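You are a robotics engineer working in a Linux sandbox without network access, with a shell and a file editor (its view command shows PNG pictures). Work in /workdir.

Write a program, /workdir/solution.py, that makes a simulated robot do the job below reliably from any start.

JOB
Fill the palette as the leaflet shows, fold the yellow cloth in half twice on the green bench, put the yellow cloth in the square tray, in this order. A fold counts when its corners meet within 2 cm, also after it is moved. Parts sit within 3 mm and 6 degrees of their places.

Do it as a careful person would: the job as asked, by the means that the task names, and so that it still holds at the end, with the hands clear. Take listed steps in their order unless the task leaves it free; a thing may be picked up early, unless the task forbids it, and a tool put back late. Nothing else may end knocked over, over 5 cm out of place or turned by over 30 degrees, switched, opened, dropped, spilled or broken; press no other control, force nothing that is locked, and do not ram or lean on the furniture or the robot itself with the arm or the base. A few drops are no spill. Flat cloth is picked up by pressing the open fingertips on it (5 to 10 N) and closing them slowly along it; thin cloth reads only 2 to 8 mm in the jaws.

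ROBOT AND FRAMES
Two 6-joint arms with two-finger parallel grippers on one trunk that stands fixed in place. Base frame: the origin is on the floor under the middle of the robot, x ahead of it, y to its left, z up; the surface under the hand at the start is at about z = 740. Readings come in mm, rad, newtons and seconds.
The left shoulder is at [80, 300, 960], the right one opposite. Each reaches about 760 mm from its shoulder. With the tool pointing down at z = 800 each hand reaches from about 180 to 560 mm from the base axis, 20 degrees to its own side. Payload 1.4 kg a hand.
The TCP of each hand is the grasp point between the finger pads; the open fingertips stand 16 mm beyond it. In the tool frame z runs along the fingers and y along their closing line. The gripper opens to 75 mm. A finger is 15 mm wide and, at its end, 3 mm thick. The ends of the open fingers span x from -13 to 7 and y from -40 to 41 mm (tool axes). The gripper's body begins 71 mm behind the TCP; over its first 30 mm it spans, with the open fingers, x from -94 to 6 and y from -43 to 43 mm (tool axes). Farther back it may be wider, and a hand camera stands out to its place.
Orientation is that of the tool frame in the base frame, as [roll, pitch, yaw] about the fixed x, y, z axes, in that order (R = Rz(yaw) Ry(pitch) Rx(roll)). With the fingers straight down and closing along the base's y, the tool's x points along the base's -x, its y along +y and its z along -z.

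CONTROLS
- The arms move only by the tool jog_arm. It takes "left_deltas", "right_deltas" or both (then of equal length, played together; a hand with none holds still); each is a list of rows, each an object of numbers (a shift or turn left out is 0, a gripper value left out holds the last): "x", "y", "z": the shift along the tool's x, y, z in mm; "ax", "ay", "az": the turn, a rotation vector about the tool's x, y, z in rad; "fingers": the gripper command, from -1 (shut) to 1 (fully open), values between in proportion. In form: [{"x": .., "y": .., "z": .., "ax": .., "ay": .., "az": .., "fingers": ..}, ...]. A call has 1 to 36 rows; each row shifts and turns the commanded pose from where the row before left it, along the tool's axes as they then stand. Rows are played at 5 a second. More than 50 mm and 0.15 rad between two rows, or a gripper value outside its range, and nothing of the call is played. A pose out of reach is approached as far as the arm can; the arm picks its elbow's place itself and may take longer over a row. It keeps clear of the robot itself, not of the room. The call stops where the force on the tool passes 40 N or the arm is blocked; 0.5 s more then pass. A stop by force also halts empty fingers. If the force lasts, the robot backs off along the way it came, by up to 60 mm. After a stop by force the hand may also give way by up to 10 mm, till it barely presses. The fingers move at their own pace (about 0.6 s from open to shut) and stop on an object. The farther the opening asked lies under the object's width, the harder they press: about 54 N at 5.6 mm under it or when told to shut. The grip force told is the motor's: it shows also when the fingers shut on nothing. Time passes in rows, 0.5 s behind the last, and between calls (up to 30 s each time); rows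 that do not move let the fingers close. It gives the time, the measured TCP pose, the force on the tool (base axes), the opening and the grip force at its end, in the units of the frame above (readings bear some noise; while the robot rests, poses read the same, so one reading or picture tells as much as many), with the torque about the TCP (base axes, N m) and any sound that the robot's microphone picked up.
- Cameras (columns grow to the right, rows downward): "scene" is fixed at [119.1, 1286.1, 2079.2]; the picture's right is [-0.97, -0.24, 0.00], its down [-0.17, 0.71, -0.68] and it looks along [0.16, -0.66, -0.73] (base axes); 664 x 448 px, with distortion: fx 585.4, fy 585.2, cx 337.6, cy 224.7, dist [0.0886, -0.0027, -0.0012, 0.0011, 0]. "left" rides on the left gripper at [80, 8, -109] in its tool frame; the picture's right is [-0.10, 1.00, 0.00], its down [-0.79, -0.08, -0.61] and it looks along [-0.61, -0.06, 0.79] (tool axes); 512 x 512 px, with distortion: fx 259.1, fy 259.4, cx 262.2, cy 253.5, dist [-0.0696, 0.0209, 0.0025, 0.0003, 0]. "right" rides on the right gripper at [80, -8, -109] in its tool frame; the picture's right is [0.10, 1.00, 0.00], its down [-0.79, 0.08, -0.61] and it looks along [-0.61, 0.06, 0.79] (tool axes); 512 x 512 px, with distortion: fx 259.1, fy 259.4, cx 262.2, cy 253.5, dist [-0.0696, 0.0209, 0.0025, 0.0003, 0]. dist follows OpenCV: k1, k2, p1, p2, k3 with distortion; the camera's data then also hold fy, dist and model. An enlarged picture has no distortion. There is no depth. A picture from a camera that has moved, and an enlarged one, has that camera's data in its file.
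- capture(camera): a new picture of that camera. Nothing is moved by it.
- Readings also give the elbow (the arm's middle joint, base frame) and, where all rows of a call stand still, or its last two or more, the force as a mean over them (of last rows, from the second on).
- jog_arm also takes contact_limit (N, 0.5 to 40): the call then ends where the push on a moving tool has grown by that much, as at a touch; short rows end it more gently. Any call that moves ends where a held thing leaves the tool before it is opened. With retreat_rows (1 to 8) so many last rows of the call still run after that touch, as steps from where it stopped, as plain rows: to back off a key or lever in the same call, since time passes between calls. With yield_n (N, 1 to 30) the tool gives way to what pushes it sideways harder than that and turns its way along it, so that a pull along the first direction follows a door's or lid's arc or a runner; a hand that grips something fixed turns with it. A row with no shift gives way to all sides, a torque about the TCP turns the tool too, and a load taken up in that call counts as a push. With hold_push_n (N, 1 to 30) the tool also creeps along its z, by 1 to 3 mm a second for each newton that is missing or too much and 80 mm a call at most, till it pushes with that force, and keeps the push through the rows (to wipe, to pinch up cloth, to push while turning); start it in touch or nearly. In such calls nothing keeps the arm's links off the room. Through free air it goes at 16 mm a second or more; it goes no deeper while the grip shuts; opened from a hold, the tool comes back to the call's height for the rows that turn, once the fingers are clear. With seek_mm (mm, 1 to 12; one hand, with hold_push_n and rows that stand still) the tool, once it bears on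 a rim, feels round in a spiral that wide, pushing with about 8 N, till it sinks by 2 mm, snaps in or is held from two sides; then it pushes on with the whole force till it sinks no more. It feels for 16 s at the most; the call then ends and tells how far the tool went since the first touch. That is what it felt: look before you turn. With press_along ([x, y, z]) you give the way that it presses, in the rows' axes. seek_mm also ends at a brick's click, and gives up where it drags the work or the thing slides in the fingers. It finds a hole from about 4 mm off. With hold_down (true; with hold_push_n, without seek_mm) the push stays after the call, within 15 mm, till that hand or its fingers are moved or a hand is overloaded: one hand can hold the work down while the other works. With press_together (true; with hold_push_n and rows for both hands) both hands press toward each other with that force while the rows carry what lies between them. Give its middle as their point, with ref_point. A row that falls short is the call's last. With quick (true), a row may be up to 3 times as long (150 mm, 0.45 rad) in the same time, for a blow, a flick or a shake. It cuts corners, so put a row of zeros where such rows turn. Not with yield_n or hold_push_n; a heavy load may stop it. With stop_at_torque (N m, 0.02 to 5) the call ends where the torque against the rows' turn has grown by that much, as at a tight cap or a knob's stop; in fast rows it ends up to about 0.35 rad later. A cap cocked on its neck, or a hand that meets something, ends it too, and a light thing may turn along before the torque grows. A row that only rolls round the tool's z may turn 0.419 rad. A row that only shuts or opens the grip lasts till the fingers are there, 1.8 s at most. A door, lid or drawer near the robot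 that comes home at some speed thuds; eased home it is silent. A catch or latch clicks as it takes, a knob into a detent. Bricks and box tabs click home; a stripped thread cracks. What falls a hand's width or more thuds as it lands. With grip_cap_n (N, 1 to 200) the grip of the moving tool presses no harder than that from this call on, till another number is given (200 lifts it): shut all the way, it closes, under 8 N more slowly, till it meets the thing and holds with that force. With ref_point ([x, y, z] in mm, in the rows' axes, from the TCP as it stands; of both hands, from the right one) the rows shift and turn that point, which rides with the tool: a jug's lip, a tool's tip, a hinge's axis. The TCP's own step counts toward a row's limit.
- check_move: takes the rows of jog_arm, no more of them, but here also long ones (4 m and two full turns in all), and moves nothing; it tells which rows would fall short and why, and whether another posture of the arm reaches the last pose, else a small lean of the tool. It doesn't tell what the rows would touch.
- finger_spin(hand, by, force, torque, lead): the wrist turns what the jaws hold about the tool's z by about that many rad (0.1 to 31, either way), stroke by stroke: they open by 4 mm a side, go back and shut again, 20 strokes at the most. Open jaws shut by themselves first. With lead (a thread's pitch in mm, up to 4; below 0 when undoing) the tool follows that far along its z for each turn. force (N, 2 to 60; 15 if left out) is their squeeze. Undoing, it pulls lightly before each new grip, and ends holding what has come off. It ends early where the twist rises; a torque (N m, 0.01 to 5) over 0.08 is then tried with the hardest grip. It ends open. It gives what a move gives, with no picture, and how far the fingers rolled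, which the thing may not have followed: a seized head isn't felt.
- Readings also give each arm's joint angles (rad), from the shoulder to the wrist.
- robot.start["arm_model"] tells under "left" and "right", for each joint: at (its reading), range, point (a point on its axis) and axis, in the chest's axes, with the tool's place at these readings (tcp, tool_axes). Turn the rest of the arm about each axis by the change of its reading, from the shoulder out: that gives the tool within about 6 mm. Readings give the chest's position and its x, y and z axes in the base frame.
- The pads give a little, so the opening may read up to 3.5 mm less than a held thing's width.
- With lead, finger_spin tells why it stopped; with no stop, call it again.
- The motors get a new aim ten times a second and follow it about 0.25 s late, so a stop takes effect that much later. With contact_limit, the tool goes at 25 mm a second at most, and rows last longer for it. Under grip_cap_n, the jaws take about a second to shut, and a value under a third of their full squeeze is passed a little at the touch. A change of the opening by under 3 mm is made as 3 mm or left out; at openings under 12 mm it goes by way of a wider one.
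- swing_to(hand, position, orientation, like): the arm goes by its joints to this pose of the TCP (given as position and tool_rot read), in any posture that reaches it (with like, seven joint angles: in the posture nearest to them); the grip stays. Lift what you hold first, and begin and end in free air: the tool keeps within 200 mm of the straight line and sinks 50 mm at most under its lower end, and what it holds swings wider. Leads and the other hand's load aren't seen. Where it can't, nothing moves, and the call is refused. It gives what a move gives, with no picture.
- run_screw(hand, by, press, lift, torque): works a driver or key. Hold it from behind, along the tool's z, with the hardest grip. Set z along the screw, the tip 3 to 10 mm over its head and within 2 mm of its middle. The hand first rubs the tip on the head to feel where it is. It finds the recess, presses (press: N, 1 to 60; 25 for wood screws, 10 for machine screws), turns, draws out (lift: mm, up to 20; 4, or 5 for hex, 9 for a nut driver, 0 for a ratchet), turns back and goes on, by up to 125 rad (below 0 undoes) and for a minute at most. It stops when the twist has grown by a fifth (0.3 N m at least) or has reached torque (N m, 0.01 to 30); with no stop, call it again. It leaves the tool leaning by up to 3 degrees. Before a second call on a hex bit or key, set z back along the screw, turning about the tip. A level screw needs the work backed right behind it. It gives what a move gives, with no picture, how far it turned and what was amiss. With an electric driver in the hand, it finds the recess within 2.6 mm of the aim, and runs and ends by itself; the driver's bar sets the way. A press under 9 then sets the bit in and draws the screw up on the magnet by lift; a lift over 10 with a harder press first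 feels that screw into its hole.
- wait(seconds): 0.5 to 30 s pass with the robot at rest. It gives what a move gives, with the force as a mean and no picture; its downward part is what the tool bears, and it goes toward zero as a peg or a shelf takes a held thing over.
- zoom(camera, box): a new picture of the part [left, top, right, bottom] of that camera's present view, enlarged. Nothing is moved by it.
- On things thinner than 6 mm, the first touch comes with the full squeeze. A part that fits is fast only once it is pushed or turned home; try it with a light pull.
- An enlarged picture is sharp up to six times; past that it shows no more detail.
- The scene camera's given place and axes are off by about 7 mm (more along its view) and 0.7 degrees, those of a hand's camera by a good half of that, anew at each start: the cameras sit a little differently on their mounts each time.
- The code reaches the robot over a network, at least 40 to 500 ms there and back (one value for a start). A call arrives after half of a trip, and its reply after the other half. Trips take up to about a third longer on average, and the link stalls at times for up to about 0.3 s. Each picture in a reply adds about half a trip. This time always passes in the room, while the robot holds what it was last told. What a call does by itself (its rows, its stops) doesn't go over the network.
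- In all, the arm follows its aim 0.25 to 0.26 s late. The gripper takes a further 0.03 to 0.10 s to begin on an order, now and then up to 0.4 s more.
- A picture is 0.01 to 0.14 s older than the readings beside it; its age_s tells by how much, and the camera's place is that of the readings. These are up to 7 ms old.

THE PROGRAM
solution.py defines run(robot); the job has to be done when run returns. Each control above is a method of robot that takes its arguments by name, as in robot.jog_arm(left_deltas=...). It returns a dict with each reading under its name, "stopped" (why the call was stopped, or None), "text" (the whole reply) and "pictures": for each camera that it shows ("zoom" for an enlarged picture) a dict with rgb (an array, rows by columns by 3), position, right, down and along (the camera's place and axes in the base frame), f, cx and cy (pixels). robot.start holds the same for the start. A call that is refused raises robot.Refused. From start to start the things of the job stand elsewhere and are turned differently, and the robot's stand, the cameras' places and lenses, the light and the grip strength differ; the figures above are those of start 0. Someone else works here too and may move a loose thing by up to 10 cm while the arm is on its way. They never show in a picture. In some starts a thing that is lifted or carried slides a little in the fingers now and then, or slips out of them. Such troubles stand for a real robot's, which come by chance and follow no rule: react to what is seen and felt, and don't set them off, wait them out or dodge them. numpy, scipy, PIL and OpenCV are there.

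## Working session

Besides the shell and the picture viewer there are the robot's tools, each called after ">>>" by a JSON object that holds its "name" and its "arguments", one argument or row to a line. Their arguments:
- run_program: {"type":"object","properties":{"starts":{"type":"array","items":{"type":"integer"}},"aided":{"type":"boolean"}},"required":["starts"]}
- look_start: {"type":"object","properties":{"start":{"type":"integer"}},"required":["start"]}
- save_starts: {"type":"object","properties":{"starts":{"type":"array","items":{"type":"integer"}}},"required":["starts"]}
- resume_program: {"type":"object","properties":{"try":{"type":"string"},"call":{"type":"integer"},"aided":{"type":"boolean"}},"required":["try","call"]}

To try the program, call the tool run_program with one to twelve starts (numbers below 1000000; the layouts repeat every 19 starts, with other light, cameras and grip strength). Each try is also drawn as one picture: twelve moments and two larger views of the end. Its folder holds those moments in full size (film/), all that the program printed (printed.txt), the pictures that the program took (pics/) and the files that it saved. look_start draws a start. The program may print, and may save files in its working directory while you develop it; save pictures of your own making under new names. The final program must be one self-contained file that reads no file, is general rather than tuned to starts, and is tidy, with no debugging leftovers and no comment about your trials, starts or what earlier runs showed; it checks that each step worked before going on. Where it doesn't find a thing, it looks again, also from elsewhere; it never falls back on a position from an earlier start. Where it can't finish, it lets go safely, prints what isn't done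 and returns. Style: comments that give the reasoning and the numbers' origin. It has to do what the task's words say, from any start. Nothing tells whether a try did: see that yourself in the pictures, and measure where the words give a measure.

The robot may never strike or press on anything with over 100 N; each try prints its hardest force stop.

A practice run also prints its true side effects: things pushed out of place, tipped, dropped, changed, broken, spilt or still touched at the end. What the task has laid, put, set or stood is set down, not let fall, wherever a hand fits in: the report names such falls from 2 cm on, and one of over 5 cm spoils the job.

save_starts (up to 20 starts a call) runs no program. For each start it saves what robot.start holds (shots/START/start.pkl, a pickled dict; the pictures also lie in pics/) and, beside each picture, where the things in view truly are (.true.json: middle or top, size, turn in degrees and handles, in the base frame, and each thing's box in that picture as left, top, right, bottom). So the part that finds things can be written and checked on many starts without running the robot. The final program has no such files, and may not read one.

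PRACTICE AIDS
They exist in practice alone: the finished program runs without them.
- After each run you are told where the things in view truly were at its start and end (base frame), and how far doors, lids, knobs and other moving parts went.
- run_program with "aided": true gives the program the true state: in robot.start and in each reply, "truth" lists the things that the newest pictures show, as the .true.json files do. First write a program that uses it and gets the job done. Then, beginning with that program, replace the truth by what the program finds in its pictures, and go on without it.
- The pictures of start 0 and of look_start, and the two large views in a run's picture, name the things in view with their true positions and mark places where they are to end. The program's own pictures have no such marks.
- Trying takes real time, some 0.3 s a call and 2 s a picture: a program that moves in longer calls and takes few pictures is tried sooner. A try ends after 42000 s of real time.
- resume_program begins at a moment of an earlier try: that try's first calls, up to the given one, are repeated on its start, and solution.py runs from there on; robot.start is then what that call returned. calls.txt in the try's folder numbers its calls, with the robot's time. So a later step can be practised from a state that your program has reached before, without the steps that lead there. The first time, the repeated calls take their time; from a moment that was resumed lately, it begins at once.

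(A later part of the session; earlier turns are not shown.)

```bash
cd /workdir; cat src/10_base.py src/35_bench.py
```

```text
import cv2
import numpy as np
from scipy import ndimage
from scipy.optimize import least_squares
from scipy.spatial.transform import Rotation

# Lengths are in mm and angles in rad. A pose is a 4 x 4 matrix in the base frame.
DEG = np.pi / 180
UP = np.array([0.0, 0.0, 1.0])
BENCH = 740.0  # height of the bench top; the calibration takes it as its datum


class GiveUp(Exception):
    """A step can't be done."""


class Disturbed(Exception):
    """A move didn't run as planned; the step has to look again and start over."""


# ------------------------------------------------------------------ geometry

def rot_x(a):
    c, s = np.cos(a), np.sin(a)
    return np.array([[1, 0, 0], [0, c, -s], [0, s, c]])


def rot_y(a):
    c, s = np.cos(a), np.sin(a)
    return np.array([[c, 0, s], [0, 1, 0], [-s, 0, c]])


def rot_z(a):
    c, s = np.cos(a), np.sin(a)
    return np.array([[c, -s, 0], [s, c, 0], [0, 0, 1]])


def rot(vector):
    return cv2.Rodrigues(np.array(vector, float))[0]


def rot_vector(R):
    return Rotation.from_matrix(R).as_rotvec()


def pose(p=(0, 0, 0), R=np.eye(3)):
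    T = np.eye(4)
    T[:3, :3], T[:3, 3] = R, p
    return T


def inverse(T):
    return pose(-T[:3, :3].T @ T[:3, 3], T[:3, :3].T)


def apply(T, points):
    return np.asarray(points, float) @ T[:3, :3].T + T[:3, 3]


def shifted(T, by):
    return pose(T[:3, 3] + by, T[:3, :3])


def norm(v):
    return np.linalg.norm(v, axis=-1)


def unit(v):
    v = np.asarray(v, float)
    return v / np.maximum(norm(v), 1e-9)[..., None]


def heading(v):
    return np.arctan2(v[1], v[0])


def level(angle):
    """The level unit vector with that heading."""
    return np.array([np.cos(angle), np.sin(angle), 0.0])


def wrap(angle):
    return (angle + np.pi) % (2 * np.pi) - np.pi


def at_height(xy, z):
    return np.array([xy[0], xy[1], z], float)


def hand_down(yaw, lean=0.0, toward=None):
    """Fingers down with the camera looking along `yaw`, then leant so that they point `toward` a heading."""
    toward = yaw if toward is None else toward
    return rot_z(toward) @ rot_y(-lean) @ rot_z(yaw - toward) @ rot_y(np.pi)


# ------------------------------------------------------------------ the arms

# Link lengths of robot.start["arm_model"], brought to zero angles. Joints: base yaw, three
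# parallel pitches, wrist yaw, roll. The left arm is the mirror image of the right one.
UPPER_ARM, FOREARM, WRIST, SHOULDER_OUT = 264.0, np.array([-60.0, 0, 245.0]), 74.0, 20.0
WRIST_TO_TCP = np.array([44.0, 0, 166.3])
# The joints' ranges. The arm is straight at an elbow angle of 0.24 rad; near that it jitters and may flip.
JOINT_LOW = np.array([-2.5, -1.53, 0.45, -1.53, -1.53, -2.05])
JOINT_HIGH = np.array([2.5, 2.05, 3.05, 1.53, 1.53, 2.05])
ROW_MM, ROW_RAD, CALL_ROWS = 45.0, 0.135, 36  # just inside the limits of jog_arm
ROW_JOINT = 0.16  # what a joint follows in one row without falling behind
STIFFNESS = np.array([80, 80, 80, 10, 10, 10.0])  # N m/rad, from the torque that is read for a joint's lag
JAW = 75.0
# What the calibration expects of an arm (see Arm.set_errors), and the spread about it.
USUAL_ERRORS = np.r_[np.zeros(6), np.array([0.3, 0.1, 0.9]) * DEG, np.zeros(9)]
ERROR_SPREAD = np.r_[np.array([0.7, 0.6, 0.6, 2.0, 2.0, 3.0, 0.3, 0.3, 0.3]) * DEG,
                     np.full(3, 4.0), np.full(3, 0.4 * DEG), np.full(3, 4.0)]


def hand_points(opening):
    """Outermost points of a hand (tool axes): four of the fingertips, then finger roots, camera and wrist motors."""
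    tip, root = opening / 2 + 2.5, max(43, opening / 2 + 30)
    return np.array([[x, side * y, z] for x, y, z in
                     [(6, tip, 16), (-4, tip, 16), (10, root, -68), (-94, root, -68), (98, 22, -95), (98, 22, -130),
                      (-95, 45, -170), (5, 45, -170), (-95, 45, -280), (5, 45, -280)] for side in (-1, 1)], float)


class Arm:
    """Kinematics of one arm, and the map between the poses that are read and the true ones."""

    def __init__(self, name, start):
        self.name = name
        self.side = 1 if name == "left" else -1
        self.base = np.array([60.0, 300.0 * self.side, 960.0])
        self.update(start)
        self.aim = self.read                # the commanded pose, in the terms of the readings
        self.opening = self.width           # the commanded opening
        self.given_mount = inverse(self.read) @ camera_pose(start["pictures"][name])
        self.white_balance = np.ones(3, np.float32)
        self.set_errors(USUAL_ERRORS)
        self.lens = View(start["pictures"][name], self)

    def update(self, reply):
        turn = Rotation.from_euler("xyz", reply[self.name + "_tool_rot"]).as_matrix()
        self.read = pose(reply[self.name + "_position"], turn)
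        self.width = reply[self.name + "_gripper_width"]
        self.force = np.array(reply[self.name + "_ft_force"])

    def set_errors(self, errors):
        """Six joint zero errors, three sags, the camera's shift and turn, and the TCP's error amid its work space."""
        self.errors = errors
        middle = self.joints(pose(self.base + [330, 0, -160], hand_down(0)))
        self.offset = errors[15:18] + (self.forward(middle) - self.forward(middle + self.bend(middle)))[:3, 3]
        self.mount = pose(self.given_mount[:3, 3] + errors[9:12], rot(errors[12:15]) @ self.given_mount[:3, :3])

    def bend(self, q):
        """How far the links stand from their motors: a zero error, and a sag that grows with the lever."""
        upper, fore, hand = np.sin(q[1]), np.sin(q[1] + q[2] - 0.24), np.sin(q[1] + q[2] + q[3])
        levers = [0, upper + 0.6 * fore + 0.2 * hand - 0.8, fore + 0.3 * hand - 0.9, hand, 0, 0]
        return self.errors[:6] + np.r_[0, self.errors[6:9], 0, 0] * levers

    def forward(self, q):
        pitch = np.cumsum(q[1:4])
        wrist = (rot_y(pitch[0]) @ UP * UPPER_ARM + rot_y(pitch[1]) @ FOREARM
                 + rot_y(pitch[2]) @ UP * WRIST + [SHOULDER_OUT, 0, 0])
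        R = rot_z(q[0]) @ rot_y(pitch[2]) @ rot_x(q[4]) @ rot_z(q[5])
        return pose(self.base + rot_z(q[0]) @ wrist + R @ WRIST_TO_TCP, R)

    def joints(self, T):
        """The elbow-up joint angles of a pose; too far away, they are those of the straight arm."""
        wrist = T[:3, 3] - T[:3, :3] @ WRIST_TO_TCP - self.base
        yaw = heading(wrist)
        M = rot_z(-yaw) @ T[:3, :3]
        pitch = np.arctan2(M[0, 2], M[2, 2]) % (2 * np.pi)
        out = norm(wrist[:2]) - SHOULDER_OUT - WRIST * np.sin(pitch)
        up = wrist[2] - WRIST * np.cos(pitch)
        fore = norm(FOREARM)
        bow = np.arccos(np.clip((out ** 2 + up ** 2 - UPPER_ARM ** 2 - fore ** 2) / (2 * UPPER_ARM * fore), -1, 1))
        shoulder = np.arctan2(out, up) - np.arctan2(fore * np.sin(bow), UPPER_ARM + fore * np.cos(bow))
        elbow = bow + np.arctan2(-FOREARM[0], FOREARM[2])
        return np.array([yaw, shoulder, elbow, pitch - shoulder - elbow,
                         -np.arcsin(np.clip(M[1, 2], -1, 1)), np.arctan2(M[1, 0], M[1, 1])])

    def true_of(self, read):
        q = self.joints(read)
        return shifted(self.forward(q + self.bend(q)), self.offset)

    def motors_for(self, T):
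        q = self.joints(shifted(T, -self.offset))
        return q - self.bend(q - self.bend(q))

    def read_of(self, T):
        return self.forward(self.motors_for(T))

    def slack(self, T):
        """How far (rad) the nearest joint is from its end at a true pose; below 0 it is out of reach."""
        q = self.joints(shifted(T, -self.offset))
        both = np.array([q, q - self.bend(q)])  # the links have their stops, the motors their ranges
        # Near the straight arm, the elbow turns about three times as fast as the other joints.
        return min((both - JOINT_LOW).min(), (JOINT_HIGH - both).min(), (q[2] - JOINT_LOW[2]) / 3)

    def within_reach(self, T):
        """A waypoint in free air, or the nearest that the joints allow."""
        if self.slack(T) > 0.02:
            return T
        q = np.clip(self.joints(shifted(T, -self.offset)), JOINT_LOW + 0.12, JOINT_HIGH - 0.12)
        return shifted(self.forward(q), self.offset)

    @property
    def pose(self):
        return self.true_of(self.read)

    @property
    def goal(self):
        """The true pose that the present command stands for."""
        return self.true_of(self.aim)

    def between(self, start, q_end, share):
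        """A straight line for the TCP, with the turn of a move by joints, which never winds the wrist up."""
        q_start = self.joints(start)
        by_joints = self.forward(q_start + share * (q_end - q_start))
        straight = pose((1 - share) * start[:3, 3] + share * self.forward(q_end)[:3, 3], by_joints[:3, :3])
        for part in np.linspace(1, 0, 11):
            T = shifted(by_joints, part * (straight[:3, 3] - by_joints[:3, 3]))
            q = self.joints(T)
            if np.all(q > JOINT_LOW) and np.all(q < JOINT_HIGH):
                break
        return T


class Rig:
    """The robot: moves in true poses, and pictures with true camera poses."""

    def __init__(self, robot):
        self.robot = robot
        self.left, self.right = Arm("left", robot.start), Arm("right", robot.start)
        self.arms = (self.left, self.right)
        self.moved = False

    def other(self, arm):
        return self.right if arm is self.left else self.left

    def take(self, reply):
        for arm in self.arms:
            arm.update(reply)
        return reply

    def wait(self, seconds=0.5):
        self.take(self.robot.wait(seconds=seconds))

    def rest(self):
        """Waits till the hands stand still. Once they were seen to swing, one calm reading may be chance."""
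        needed = int(self.moved)
        for _ in range(12):
            if needed == 0:
                break
            before = [arm.read for arm in self.arms]
            self.wait()
            gone = max(norm(arm.read[:3, 3] - T[:3, 3]) for arm, T in zip(self.arms, before))
            needed = needed - 1 if gone < 0.5 else 1 + (gone > 1.5)
        self.moved = False

    def send(self, rows, **options):
        """Plays rows ({arm: list}); gives why they were stopped, or None."""
        self.moved = True
        for first in range(0, len(next(iter(rows.values()))), CALL_ROWS):
            deltas = {arm.name + "_deltas": part[first:first + CALL_ROWS] for arm, part in rows.items()}
            reply = self.take(self.robot.jog_arm(**deltas, **options))
            if reply["stopped"] or "out of reach" in reply["text"]:
                return reply["stopped"] or "the hand fell short"
        return None

    def play(self, paths, step=ROW_MM, opening=None, loaded=False, **options):
        """Moves the arms together through true poses ({arm: [poses]}), `step` mm a row at most.

        `opening` holds for the whole move, or is a list with one for each pose. `loaded` tells
        that the hands are meant to end held back by something.
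        """
        aims, openings = {arm: [arm.aim] for arm in paths}, []
        for index, ends in enumerate(zip(*paths.values())):
            if any(arm.slack(T) < 0 for arm, T in zip(paths, ends)):
                raise Disturbed("a pose is out of reach")
            goals = [arm.motors_for(T) for arm, T in zip(paths, ends)]
            count = 1
            while True:
                legs = [[aims[arm][-1]] + [arm.between(aims[arm][-1], q, (i + 1) / count) for i in range(count)]
                        for arm, q in zip(paths, goals)]
                steps = [inverse(a) @ b for leg in legs for a, b in zip(leg, leg[1:])]
                turns = [np.abs(np.diff([arm.joints(T) for T in leg], axis=0)).max() for arm, leg in zip(paths, legs)]
                excess = max(max(norm(d[:3, 3]) / step, norm(rot_vector(d[:3, :3])) / ROW_RAD) for d in steps)
                excess = max(excess, min(max(turns) / ROW_JOINT, 30 / count)) / (3 if options.get("quick") else 1)
                if excess <= 1:
                    break
                count = int(np.ceil(count * excess))
            for arm, leg in zip(paths, legs):
                aims[arm] += leg[1:]
            openings += [opening[index] if np.ndim(opening) else opening] * count
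        rows = {arm: [] for arm in aims}
        for arm, chain in aims.items():
            for a, b, width in zip(chain, chain[1:], openings):
                arm.opening, d = arm.opening if width is None else width, inverse(a) @ b
                rows[arm].append(row(d[:3, 3], rot_vector(d[:3, :3]), arm.opening))
        stopped = self.send(rows, **options)
        for arm, chain in aims.items():
            # The robot doesn't tell its command, and shifts it at stops and after pressing. In free
            # air the tool rests within 5 mm of it, so the readings draw the belief back.
            miss = inverse(chain[-1]) @ arm.read
            share = 1.0 if stopped else 0.0 if loaded else 1.0 if norm(miss[:3, 3]) > 7 else 0.4
            arm.aim = chain[-1] @ pose(share * miss[:3, 3], rot(share * rot_vector(miss[:3, :3])))
        return stopped

    def move_both(self, paths, **options):
        stopped = self.play(paths, **options)
        if stopped:
            raise Disturbed(stopped)

    def move(self, arm, *path, **options):
        self.move_both({arm: list(path)}, **options)

    def settle(self, goals, within=1.5, tries=4):
        """Takes out what the joints' friction leaves between the hands and their poses ({arm: pose})."""
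        for _ in range(tries):
            off = {arm: [T] for arm, T in goals.items() if norm(T[:3, 3] - arm.pose[:3, 3]) > within}
            if not off:
                return
            for arm in off:
                arm.aim = arm.read
            self.move_both(off)

    def fingers(self, arms, opening, rows=1, **options):
        """Brings the jaws to an opening, evenly over so many rows."""
        steps = {arm: [{"fingers": finger_command(w)} for w in np.linspace(arm.opening, opening, rows + 1)[1:]] for arm in arms}
        for arm in arms:
            arm.opening = opening
        return self.send(steps, **options)

    def look(self, arm, point=None, span=None):
        """A picture of a hand's camera; with a point, enlarged so that it is `span` mm wide there."""
        self.rest()  # a picture is older than the pose that comes with it
        if point is None:
            picture = self.robot.capture(camera=arm.name)["pictures"][arm.name]
        else:
            local = apply(inverse(arm.pose @ arm.mount), point)
            half = np.clip(span / 2 * arm.lens.focal[0] / norm(local), 43, 255)
            middle = np.clip(arm.lens.pixels(local), half, 512 - half)
            box = [int(v) for v in (*(middle - half), *(middle + half))]
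            picture = self.robot.zoom(camera=arm.name, box=box)["pictures"]["zoom"]
        arm.read = camera_pose(picture) @ inverse(arm.given_mount)
        return View(picture, arm)


def finger_command(opening):
    return float(np.clip(2 * opening / JAW - 1, -1, 1))


def row(shift, turn, opening):
    return dict(zip(("x", "y", "z", "ax", "ay", "az", "fingers"), map(float, [*shift, *turn, finger_command(opening)])))


def camera_pose(picture):
    axes = np.column_stack([picture["right"], picture["down"], picture["along"]])
    return pose(picture["position"], Rotation.from_matrix(axes).as_matrix())


# ------------------------------------------------------------------ the bench

# Under white light the bench has a hue of 85 to 110 degrees and a saturation near 0.18; board
# and tray have 30 to 35 and 0.4 to 0.55, the cloth 37 to 50 (60 in a glare) and 0.6 or more.
TIPS = np.array([1.0, 0.0, 16.0])  # the middle of the fingertips' ends, in tool axes


def hue_and_saturation(colour):
    hsv = cv2.cvtColor(np.asarray(colour, np.float32).reshape(-1, 1, 3), cv2.COLOR_RGB2HSV).reshape(np.shape(colour))
    return hsv[..., 0], hsv[..., 1]


def materials(view):
    """Masks of the bench's green, of wood and of the cloth's yellow."""
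    hue, saturation = hue_and_saturation(blur(view.colour, 0.7))
    clear = view.clear_of_hand()
    green = (hue > 62) & (hue < 135) & (saturation > 0.085) & (saturation < 0.32)
    yellow = (hue < 64) & (saturation > np.interp(hue, [33, 38, 50], [1.0, 0.55, 0.38]))
    wood = (hue > 27) & (hue < 42) & (saturation > 0.25) & (saturation < 0.66) & ~yellow
    return green & clear, wood & clear, yellow & clear


def depth_inside(mask, cell):
    """How far (mm) each cell of a mask lies from its edge."""
    return cv2.distanceTransform(mask.astype(np.uint8), cv2.DIST_L2, cv2.DIST_MASK_PRECISE) * cell


def largest_part(mask):
    labels, count = ndimage.label(mask)
    return labels == np.bincount(labels.ravel(), minlength=2)[1:].argmax() + 1


def on_tips(point, R):
    """The TCP pose that puts the fingertips at a point."""
    return pose(point - R @ TIPS, R)


def tips_of(T):
    return apply(T, TIPS)


class Bench:
    """Maps of the bench, from pictures that both hands take from high above it."""

    grid = Grid((100, -600), (860, 760), 3.0)

    def __init__(self, views, palette):
        self.views, grid = views, self.grid
        votes = np.zeros((5,) + grid.shape)
        for view in views:
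            green, wood, yellow = materials(view)
            # At half a pan's height, a cell is free air if bench or board shows behind it.
            for index, (mask, height) in enumerate([(green, 0), (wood, 9), (yellow, 5), (green | wood, 14), (view.clear_of_hand(), 14)]):
                votes[index] += view.from_above(mask, grid, BENCH + height)
        green, self.wood, yellow, free = votes[:4] > 0.5 * np.maximum(votes[4], 1)
        self.bare = ndimage.binary_opening(votes[0] > 0.5, iterations=2)
        self.cloth = largest_part(ndimage.binary_opening(yellow, iterations=2))
        self.to_cloth = depth_inside(~self.cloth, grid.cell)
        points = grid.points(PALETTE_TOP)
        local = apply(inverse(palette), points)
        self.palette = within(local[..., 0], local[..., 1], np.add(PALETTE_HALF, 4))
        x, y = points[..., 0], points[..., 1]
        self.near = np.percentile(np.where(green, x, np.inf).min(1)[green.any(1)], 30)
        self.right_end = np.percentile(np.where(green, y, np.inf).min(0)[green.any(0)], 30)
        # All else that stands there is either large, as the leaflet and the shelves are, or may be a pan.
        standing = ~free & ~self.palette & (self.to_cloth > 6)
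        solid = depth_inside(depth_inside(~standing, grid.cell) < 7, grid.cell) > 40
        self.large = depth_inside(~solid, grid.cell) < 36
        self.small = standing & ~self.large & (x > self.near)
        self.far = ndimage.minimum_filter1d(np.where(self.large & (x > 450), x, x.max()).min(1), 11)

    def has_room(self, points):
        """Whether points are clear of what stands at the back; the leaflet leans back by 0.73 mm a mm."""
        far = np.interp(points[:, 1], self.grid.low[1] + np.arange(len(self.far)) * self.grid.cell, self.far)
        return np.all(points[:, 0] < far + 0.6 * (points[:, 2] - BENCH))

    def allows(self, arm, T, floor=BENCH + 30, margin=0.05, opening=JAW):
        """Whether the arm reaches T, with the hand's body above `floor` and all of the hand in free room."""
        body = apply(T, hand_points(opening)[4:])
        return body[:, 2].min() > floor and hand_is_clear(arm, T, BENCH - 25, margin, opening) and self.has_room(body)


def survey(rig, palette):
    """Looks over the whole bench with both hands, near to far, and parks them."""
    views = []
    rig.move_both({arm: [above(arm)] for arm in rig.arms}, opening=JAW)
    for x, z, lean in ((250, 1020, 0.0), (380, 1000, 0.15), (460, 1020, 0.42)):
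        rig.move_both({arm: [pose([x, y, z], hand_down(0, lean))] for arm, y in zip(rig.arms, (330, -180))})
        views += [rig.look(arm) for arm in rig.arms]
    rig.move(rig.right, parked(rig.right))
    return Bench(views, palette)


def above(arm, height=BENCH + 130, T=None):
    """A pose, or the present one, raised till the fingertips are at a height; far out it also draws back."""
    low = arm.goal if T is None else T
    T = shifted(low, UP * max(0, height - tips_of(low)[2]))
    while arm.slack(T) < 0.02 and norm(T[:2, 3] - arm.base[:2]) > 300:
        T = shifted(T, -5 * level(heading(T[:3, 3] - arm.base)))
    return T if arm.slack(T) >= 0 else arm.within_reach(low)


def draw_back(rig):
    """Raises both hands, and takes those that are near the middle out toward their own sides."""
    rig.move_both({arm: [above(arm, BENCH + 100)] for arm in rig.arms})
    rig.move_both({arm: [above(arm, BENCH + 130, shifted(arm.goal, [0, arm.side * max(0, 200 - arm.side * arm.goal[1, 3]), 0]))] for arm in rig.arms})


def step_aside(rig, arm, by):
    """After a mishap: lifts a hand off what it is at and takes it toward its own side, as far as it gets."""
    arm.aim = arm.read
    for shift in ([0, arm.side * 8, 45], [0, arm.side * by, 30]):
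        rig.play({arm: [arm.within_reach(shifted(arm.pose, shift))]}, step=25)


def hover(rig, bench, arm, point, distance, turn=0.0):
    """Brings a hand's camera to look at a point from as steeply above as it gets; tells whether it could."""
    outward = heading(point - arm.base)
    for lean in np.arange(0, 0.9, 0.08):
        for yaw in (turn, turn + 0.9, turn - 0.9, 1.7, -1.7):
            T = camera_on(arm, hand_down(outward + yaw, lean, outward), point, distance, (0, -0.55))
            if tips_of(T)[2] > BENCH + 70 and bench.allows(arm, T, BENCH + 90, 0.08):
                rig.move(arm, above(arm, min(tips_of(T)[2], BENCH + 100)), T)
                return True
    return False


def leaning(arm, tips, yaw, margin=0.08):
    """The fingertips at a point, the hand turned to `yaw` and leant outward no more than the reach needs."""
    for lean in np.arange(0, 1.5, 0.05):
        T = on_tips(tips, hand_down(yaw, lean, heading(tips - arm.base)))
        if arm.slack(T) > margin:
            return T
    raise Disturbed("a point is out of reach")


def yaw_of(T):
    return heading(np.cross(T[:3, 1], UP))


def stances(bench, arm, tips, across):
    """The poses with the fingertips on a point and the jaws closing along a heading, each with its cost."""
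    for yaw in (across - np.pi / 2, across + np.pi / 2):
        for lean in np.arange(-0.49, 0.71, 0.07):
            T = on_tips(tips, hand_down(yaw, lean))
            if bench.allows(arm, T, BENCH + 25, 0.07) and arm.slack(shifted(T, UP * 35)) > 0.02:
                yield abs(lean) + 0.2 * abs(arm.joints(T)[5]), T


def stance(bench, arm, tips, across):
    return min(stances(bench, arm, tips, across), key=lambda each: each[0], default=(0, None))[1]


def eased(arm, T):
    """A stance, leant about its closing line till the arm has room to press and to lift there."""
    for lean in sorted(np.arange(-6, 7) * 0.05, key=abs):
        leant = on_tips(tips_of(T), T[:3, :3] @ rot_y(lean))
        if min(arm.slack(shifted(leant, UP * up)) for up in (-5, 25)) > 0.04:
            return leant
    raise Disturbed("a point is out of reach")


def pitched(T, way, angle):
    """A pose turned about its fingertips, so that the hand leans toward a level direction."""
    return on_tips(tips_of(T), rot(np.cross(UP, way) * angle) @ T[:3, :3])


def tilt_for(step, opening):
    """The tilt at which one fingertip stands `step` mm lower than the other; by 0.17 rad the cloth is caught."""
    return min(np.arctan2(step, opening + 3), 0.17)


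def bearing(arm, T, force):
    """The pose to command, so that the soft joints hold the hand at T while its fingertips bear on something with a force."""
    q = arm.motors_for(T)
    levers = np.array([tips_of(arm.forward(q + turn)) - tips_of(arm.forward(q)) for turn in np.eye(6) * 1e-4]) / 1e-4
    return arm.true_of(arm.forward(q + levers @ force / 1000 / STIFFNESS))


def pinch(rig, arm, T, opening, force, way=None, step=0.0, lead=None):
    """Presses the open fingertips on cloth from close above, and shuts them slowly along it.

    A level hand takes only the top layer. To take all layers at a rim that is `step` mm thick, the
    outer finger is kept that much lower, on the bench, and ploughs `way` toward the inner one.
    """
    way = level(heading(T[:3, 1])) if way is None else way
    T = pitched(T, -way, tilt_for(step, opening))
    rig.move(arm, shifted(T, UP * 10), step=20, opening=opening)
    rig.settle({arm: shifted(T, UP * 10)}, 1.5, 3)
    rig.play({arm: [shifted(T, -UP * 2)]}, step=6)
    # A command that only goes down would also push the hand some 20 mm away from its shoulder.
    push = 0 * UP if lead is None else way * lead - UP * force * 0.85
    if lead is not None:
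        rig.play({arm: [bearing(arm, T, push)]}, step=6, loaded=True)
    down, forward, axis = np.array([-UP, way * (step > 0), np.cross(way, UP)]) @ T[:3, :3]

    def press(widths, turns):
        rows = [row(forward * go / 2, axis * turn, width) for width, turn, go in zip(widths, turns, -np.diff(widths, prepend=widths[0]))]
        return rig.send({arm: rows}, hold_push_n=force, press_along=down.tolist(), ref_point=TIPS.tolist())

    press([opening] * (7 if lead is None else 4), [0] * 7)  # the soft joints take two seconds to build up the push, and tilt the hand as they do
    down_at = arm.pose
    for _ in range(3):
        widths = [opening, *np.linspace(opening, 0, int(opening / 4) + 1), 0]  # the jaws mangle steps under 3 mm
        tilt = np.arcsin(arm.pose[2, 1] * np.sign(arm.pose[:3, 1] @ way))
        stopped = press(widths, np.diff([tilt] + [tilt_for(step, width) for width in widths]))
        # The robot takes a ridge that shifts in the jaws for a thing that it has lost, and stops.
        if "left the tool" not in (stopped or ""):
            break
        opening = arm.width
    arm.opening, arm.aim = 0, arm.read_of(bearing(arm, arm.pose, push))
    return down_at


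def iron(rig, bench, arm, rim, way):
    """Strokes the top layer flat along `way` and out over a rim: the hind finger holds the cloth while the jaws open."""
    widths, force = np.linspace(14, JAW, 13), 6.0
    T = stance(bench, arm, rim + way * (12 - JAW / 2), heading(way))
    if T is None:
        raise Disturbed("the cloth's rim is out of reach")
    # The stroke tilts the hand by 0.05 rad onto the front finger; if that bears the more, it drags all of the cloth along.
    T = pitched(shifted(T, -way * np.ptp(widths) / 2), -way, 0.06)
    rig.move(arm, above(arm, rim[2] + 45), above(arm, rim[2] + 45, T), shifted(T, UP * 16), opening=widths[0])
    rig.settle({arm: shifted(T, UP * 16)}, 2, 2)
    rig.play({arm: [T]}, step=6)
    rig.play({arm: [bearing(arm, shifted(T, UP * 2), -UP * force * 0.85)]}, step=6, loaded=True)
    down, forward = np.array([-UP, way]) @ T[:3, :3]
    for part in ([widths[0]] * 4, [*widths, JAW]):
        a = arm.pose  #dev
        rows = [row(forward * go / 2, 0 * UP, width) for width, go in zip(part, np.diff(part, prepend=part[0]))]
        rig.send({arm: rows}, hold_push_n=force, press_along=down.tolist(), ref_point=TIPS.tolist())
    tl = lambda P: round(float(np.arcsin(P[2, 1] * np.sign(P[:3, 1] @ way))), 3); note('  IRON', arm.name, tl(a), tl(arm.pose), 'down', tips_of(a) - tips_of(T), 'slid', tips_of(arm.pose) - tips_of(a), 'lean', round(np.arccos(-T[2, 2]), 2)); report('   swept')  #dev
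    arm.opening, arm.aim = JAW, arm.read_of(bearing(arm, arm.pose, -UP * force * 0.85))
    rig.play({arm: [above(arm, tips_of(arm.pose)[2] + 12, arm.pose)]}, step=10)
    rig.move(arm, above(arm, rim[2] + 55, arm.pose))


def draw_cloth_aside(rig, bench, height):
    """Takes the cloth where it is widest, and draws it to a bare place away from the pans."""
    grid, points = bench.grid, bench.grid.points(BENCH)
    middle = points[np.unravel_index(depth_inside(bench.cloth, grid.cell).argmax(), grid.shape)]
    taken = depth_inside(bench.bare | (bench.to_cloth < 12), grid.cell) < 12
    # A hidden pan most likely lies under the cloth's side that is toward the palette.
    cost = 2.0 * taken + (bench.to_cloth < 35) * np.clip(0.3 + (points[..., 1] - middle[1]) / 100, 0, 1.5)
    moves = []
    for by in (length * level(angle) for length in (70, 100, 130) for angle in np.arange(0, 2 * np.pi, 0.25)):
        for arm in rig.arms:
            if norm((middle + by - arm.base)[:2]) < 540 and 270 < (middle + by)[0] < 510:
                moves.append((grid.sample(cost, points[bench.cloth] + by).mean() + norm(middle - arm.base) / 5000, arm, by))
    _, arm, by = min(moves, key=lambda move: move[0], default=(0, None, None))
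    T = arm and stance(bench, arm, middle, heading(cv2.PCACompute(points[bench.cloth], None)[1][0]) + np.pi / 2)
    if T is None:
        raise Disturbed("the hand can't get at the cloth")
    note('aside', arm.name, middle, by)  #dev
    rig.move(rig.other(arm), above(rig.other(arm)), parked(rig.other(arm)))
    rig.move(arm, above(arm), above(arm, BENCH + 90, T), opening=55)
    pinch(rig, arm, T, 55, 5.0)
    rig.play({arm: [leaning(arm, middle + share * by + UP * z, yaw_of(T)) for share, z in ((0, height), (1, height), (1, 12))]}, step=25)
    rig.fingers([arm], 55)
    rig.move(arm, above(arm), parked(arm))
```

```bash
cd /workdir; sed -n 250,480p src/70_fold.py
```

```text
        if min(arm.width for arm in self.rig.arms) < 0.3:
            raise Disturbed("the cloth slipped out of a hand")

    def hang(self, x):
        """Lifts the cloth clear of the bench and draws its held edge out; gives half the distance between the hands."""
        rig, holds = self.rig, self.holds.values()
        self.line, self.spot, self.missed = self.place[1] - self.offset(), self.place, []
        # Between two flat corners the edge's length is known, and it needn't be pulled taut.
        most = SIDE / 2 + (3 - np.mean([hold.aside for hold in holds])) * all(hold.end.flat for hold in holds)
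        half = np.clip(self.span() / 2 - 8, 80, most)
        middle = np.mean([tips_of(arm.pose) for arm in rig.arms], axis=0)
        rig.move_both({arm: [above(arm, BENCH + 70, arm.pose)] for arm in rig.arms}, step=25)
        self.carry(half, (np.clip(middle[0], 330, 430), 190), (x, SIDE + 5), step=35)
        return self.stretch(half, most, x)

    def stretch(self, half, most, x):
        """Takes the hands apart till the cloth between them is taut, or till half of their distance is `most`."""
        # The joints give about 1.5 mm a newton, so hands that stay 5 mm behind pull with some 3 N.
        while half - self.span() / 2 < 5.5 and half < most:
            step = min(13, most - half)
            half += step
            self.line -= step * (half > SIDE / 2)  # more than a side is drawn out away from the palette
            self.carry(half, (x, SIDE + 5))
        report('  hang'); note('  half', round(self.span() / 2), round(most), [round(h.aside) for h in self.holds.values()])  #dev
        return min(half, self.span() / 2 + 1)

    # ---- spreading

    def swing(self, half, hem, way, *stations):
        """Swings the hanging cloth down away from the robot (way 1) or toward it, so that it trails out flat behind x = hem."""
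        self.carry(half, (hem - way * 30, 310), step=35)
        self.rig.wait(0.5)
        # A hem that touches down steeply or slowly may roll under.
        self.carry(half, *[(hem + way * along, up) for along, up in ((60, 275), *stations)], step=45, quick=True)

    def lay_out(self, half, way):
        """Lays all of the hanging cloth down, and lets go; a far hem is kept within easy reach."""
        hem = self.place[0] - SIDE / 2 if way > 0 else min(self.place[0] + SIDE / 2, 565)
        self.swing(half, hem, way, (190, 150), (250, 65))
        self.carry(half, (hem + way * 280, 30), step=30)
        report('  laid')  #dev
        self.used = [tips_of(arm.pose) for arm in self.rig.arms]
        self.let_go(self.rig.arms)

    def peel(self, arm, length):
        """Draws the held near corner up and outward, till the edge that showed as `length` has unrolled; takes its other corner."""
        rig, other, start = self.rig, self.rig.other(arm), at_height(tips_of(arm.pose), BENCH)
        out = np.clip(2 * (SIDE - length) - 55, 50, 170)  # a fold rolls half as far as its upper layer goes

        def draw(*stations):
            rig.move(arm, *[arm.within_reach(on_tips(start + [x, arm.side * y, up], hand_down(-arm.side * 1.27, lean)))
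                            for x, y, up, lean in stations], step=25)

        draw((10, 0, 70, 0.15))
        for out in (out, min(out + 50, 195)):
            # The last step lets the end of the edge sink back onto the bench.
            draw((35, out, 185, 0.3), (35, out + 40, 115, 0.35))
            guess = at_height(tips_of(arm.pose), BENCH) - [45, arm.side * 200, 0]
            rig.move(other, leaning(other, guess + [50, other.side * 60, 130], 0.0), opening=JAW)
            tips = [tip for tip in tips_in(rig.look(other, guess, 280)) if norm(tip.point - guess) < 110 and tip.inward @ level(arm.side * np.pi / 4) > 0.5]
            report('  peeled'); note('   guess', guess, [(tip.point, round(tip.doubt, 1)) for tip in tips], 'log', len(LOG) - 1); scene_at(rig, guess + [120, 0, 0], 550)  #dev
            tip = min(tips, key=lambda tip: tip.doubt, default=None)
            # An edge that hangs out in full ends 205 to 235 mm from the hand.
            if tip and (tip.doubt < 1.2 or norm(tip.point - tips_of(arm.pose)) > 205):
                break
        if tip:
            # The holding hand leans away, to make room for the other one.
            rig.move(arm, arm.within_reach(on_tips(tips_of(arm.pose), hand_down(-arm.side * 1.27, 0.6))), step=25)
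        if tip is None or not self.take({other: Hold(End(at_height(tip.point, BENCH), tip.inward, 1, tip.doubt < 1.2), arm.side * np.pi / 4)}):
            raise Disturbed("no second corner comes out of the cloth")

    def take_edge(self):
        """If the cloth lies about open, takes its near edge or else its far one by the corners; gives the way to lay it, or None."""
        rig, frame = self.rig, self.cloth.frame()
        if self.cloth.area < 0.58 * SIDE ** 2:
            return None

        def corners_at(*points):
            corners = {arm: self.cloth.corner_near(point, 55) for arm, point in zip(rig.arms, points)}
            corners = {arm: corner for arm, corner in corners.items() if corner and corner.doubt < 3 and self.is_fresh(corner.point)}
            return corners, corners[rig.right].point - corners[rig.left].point if len(corners) == 2 else unit(points[1] - points[0]) * 250

        def hold(arm, corner, inward, way):
            return Hold(End(corner.point, inward, 1, True, corner.height), way * arm.side * np.pi / 4)

        def take_both(corners, line, way):
            return self.take({arm: hold(arm, corner, level(heading(line) - way * (np.pi / 2 - arm.side * np.pi / 4)), way) for arm, corner in corners.items()})

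        (near, line), (far, far_line) = corners_at(frame[3], frame[0]), corners_at(frame[2], frame[1])
        if abs(norm(line) - SIDE) < 20 and take_both(near, line, -1):
            return -1
        # Hung from its far corners, the cloth drops what is turned under at its near ones. The two means take turns.
        self.far_next = not self.far_next
        if self.far_next and norm(far_line) > 255 and take_both(far, far_line, 1):
            return 1
        # One side is rolled under or pleated. The end of that fold looks like a corner, but stands higher and grips thicker.
        for arm in sorted(near, key=lambda arm: near[arm].height + 2 * near[arm].doubt):
            rig.move(rig.other(arm), above(rig.other(arm)), parked(rig.other(arm)))
            if self.take({arm: hold(arm, near[arm], near[arm].inward, -1)}):
                if arm.width < ONE_LAYER:
                    self.peel(arm, norm(line))
                    return -1
                self.let_go([arm])
        return None

    def spread(self):
        """Hangs the cloth up by two ends. If they are clean corners it is folded, else laid out."""
        self.rounds += 1
        way = self.take_edge() or next((way for holds, way in self.pairs()[:8] if self.take(holds)), None)
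        if way is None:
            return self.fetch()
        clean = way < 0 and all(hold.end.flat and arm.width < ONE_LAYER for arm, hold in self.holds.items())
        x = self.hem if clean else self.place[0] - 100 * way
        half = self.hang(x)
        # An edge that falls short of its length has a pleat in one of the grips.
        if clean and half + np.mean([hold.aside for hold in self.holds.values()]) > SIDE / 2 - 10 and self.fold_once(half):
            return
        # Opposite corners are laid more than a side apart, so that they aren't taken together again.
        self.lay_out(self.stretch(half, SIDE / 2 + 14, x), way)

    def take_top(self, arm, near, across, thickest):
        """Pinches the upper layers a little inside the outline, near a place; too many of them are let go again at first."""
        rig, cloth = self.rig, self.cloth
        depth = depth_inside(cloth.mask, cloth.grid.cell)[cloth.mask]
        for inside, opening, force, most in ((32, 32, 6, thickest), (42, 40, 8, thickest), (27, 32, 5, thickest), (48, 50, 9, JAW)):
            site = min(cloth.points[depth > min(inside, depth.max() - 5)], key=lambda point: norm(point - near))
            site = at_height(site, TRAY_FLOOR if self.out_from_tray(site) < 0 else BENCH)
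            T = stance(self.bench, arm, site, across)
            if T is None:
                continue
            rig.move(arm, above(arm, BENCH + 80), above(arm, BENCH + 80, T), opening=opening)
            pinch(rig, arm, T, opening, force)
            rig.play({arm: [above(arm, BENCH + 35, arm.pose)]}, step=12)
            note('  TOP', site, 'w', arm.width, 'held', np.round(sorted(apply(inverse(arm.pose), own()), key=norm)).tolist(), 'log', len(LOG) - 1)  #dev
            if 1.2 < arm.width < most:
                return site
            self.let_go([arm])
        raise Disturbed("the jaws don't catch the cloth")

    def trail(self, arm, *stations):
        """One hand takes the cloth that it holds through stations (place, height over the bench), and lets go of it."""
        yaw = yaw_of(arm.pose)
        self.rig.move(arm, *[leaning(arm, at_height(place, BENCH + up), yaw) for place, up in stations], step=35)
        self.used, self.missed, self.spot = [], [], self.place
        self.let_go([arm])
        report('   trailed'); scene_at(self.rig, self.place + [-50, 0, 60], 600)  #dev

    def fetch(self):
        """Lifts the cloth out of the tray, or from where two hands can't get at it, and lays it down across its place."""
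        rig, place = self.rig, self.place
        arm = rig.left if self.cloth.middle[1] > place[1] - 60 else rig.right
        side = np.array([0, arm.side, 0])
        self.folded = False
        rig.move(rig.other(arm), above(rig.other(arm)), parked(rig.other(arm)))
        site = self.take_top(arm, self.cloth.frame()[3], np.pi / 2, JAW)
        self.trail(arm, (site, 200), (place - side * 50 - [70, 0, 0], 380), (place - [50, 0, 0], 250), (place + side * 120, 30))

    # ---- the first fold

    def sight_hem(self, guesses, reach):
        """The hem's corners ({arm: point}); None if one isn't there."""
        inward = unit(np.subtract(*guesses.values()))
        corners = {arm: self.sight_corner(arm, guess, inward * arm.side, np.cross(inward, UP), reach) for arm, guess in guesses.items()}
        return None if any(corner is None for corner in corners.values()) else corners

    def over_hem(self, corners, half, *stations, step=20):
        """Both hands take their corners through stations (how far these are short of the hem's corners, height over the bench)."""
        left, right = self.rig.arms
        along = heading(corners[left] - corners[right]) - np.pi / 2
        middle = (corners[left] + corners[right]) / 2
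        paths = {arm: [self.holding(arm, at_height(middle, hold.floor) + rot_z(along) @ [short + FLAP, arm.side * half - self.offset() + STAGGER, up], along)
                       for short, up in stations] for arm, hold in self.holds.items()}
        self.rig.move_both(paths, step=step)
        return {arm: path[-1] for arm, path in paths.items()}

    def lay_hem(self, half):
        """Lays the lower half of the hanging cloth away from the robot, and comes back over it; gives the hem's corners or None."""
        arms, hem = self.rig.arms, self.hem
        self.swing(half, hem, 1, (160, 155))
        self.carry(half, (hem + 215, 100), (hem + 185, 112), (hem + 148, 110), step=24)
        report('  back')  #dev
        corners = self.sight_hem({arm: np.array([hem + 5, self.place[1] + arm.side * SIDE / 2, BENCH]) for arm in arms}, 60)
        if corners is None:
            return None
        line = corners[arms[0]] - corners[arms[1]]
        if abs(norm(line) - SIDE) > 18 or abs(line[0]) > 55:
            note('  bad hem', line)  #dev
            return None
        # Cloth doesn't slide on cloth, so the fold has to roll to its place while the upper half is still in the air.
        self.over_hem(corners, half, (60, 98), (40, 74))
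        report('  near')  #dev
        return self.sight_hem(corners, 36) or corners

    def let_unroll(self, poses, way):
        """Lets go of borders with the fingers pointing ahead, so that their loops open before their rims touch down."""
        rig = self.rig
        poses = {arm: pitched(T, -way, 0.6) for arm, T in poses.items()}
        rig.move_both({arm: [T] for arm, T in poses.items()}, step=12)
        rig.settle(poses, 2, 2)
        report('  over'); note('   tips', [tips_of(arm.pose) for arm in rig.arms], 'floor', [round(self.holds[a].floor) for a in rig.arms])  #dev
        # The hind finger stands while the jaws open.
        poses = {arm: shifted(T, T[:3, 1] * np.sign(T[:3, 1] @ way) * 18) for arm, T in poses.items()}
        rig.move_both({arm: [T] for arm, T in poses.items()}, step=18, opening=40)
        rig.move_both({arm: [shifted(T, -T[:3, 2] * 30), above(arm, BENCH + 65, shifted(T, -T[:3, 2] * 30))] for arm, T in poses.items()}, step=15)

    def fold_once(self, half):
        """Lays the lower half of the hanging cloth on the bench and the upper half onto it; tells whether it could."""
        rig = self.rig
        TAG[0] = 'fold1'  #dev
        for _ in range(2):
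            corners = self.lay_hem(half)
            if corners:
                break
            self.carry(half, (self.hem + 140, 200), (self.hem + 20, SIDE + 20), step=35)
            rig.wait(1.0)
        else:
            return False
        way = unit(corners[rig.left] - corners[rig.right])
        far = np.cross(way, UP)
        self.let_unroll(self.over_hem(corners, half, (20, 44), (9, 25), (0, 8), step=14), -far)
        report('DROPPED')  #dev
        self.folded, self.rounds, self.spot = True, 0, at_height([self.hem + 75, self.place[1]], BENCH)
        self.tries[0] += 1
        for arm in rig.arms:
            iron(rig, self.bench, arm, corners[arm] - way * arm.side * 16, -far)
        report('FOLD1')  #dev
        return True

    # ---- checking a fold, and undoing it

    def gap_at(self, arm):
```

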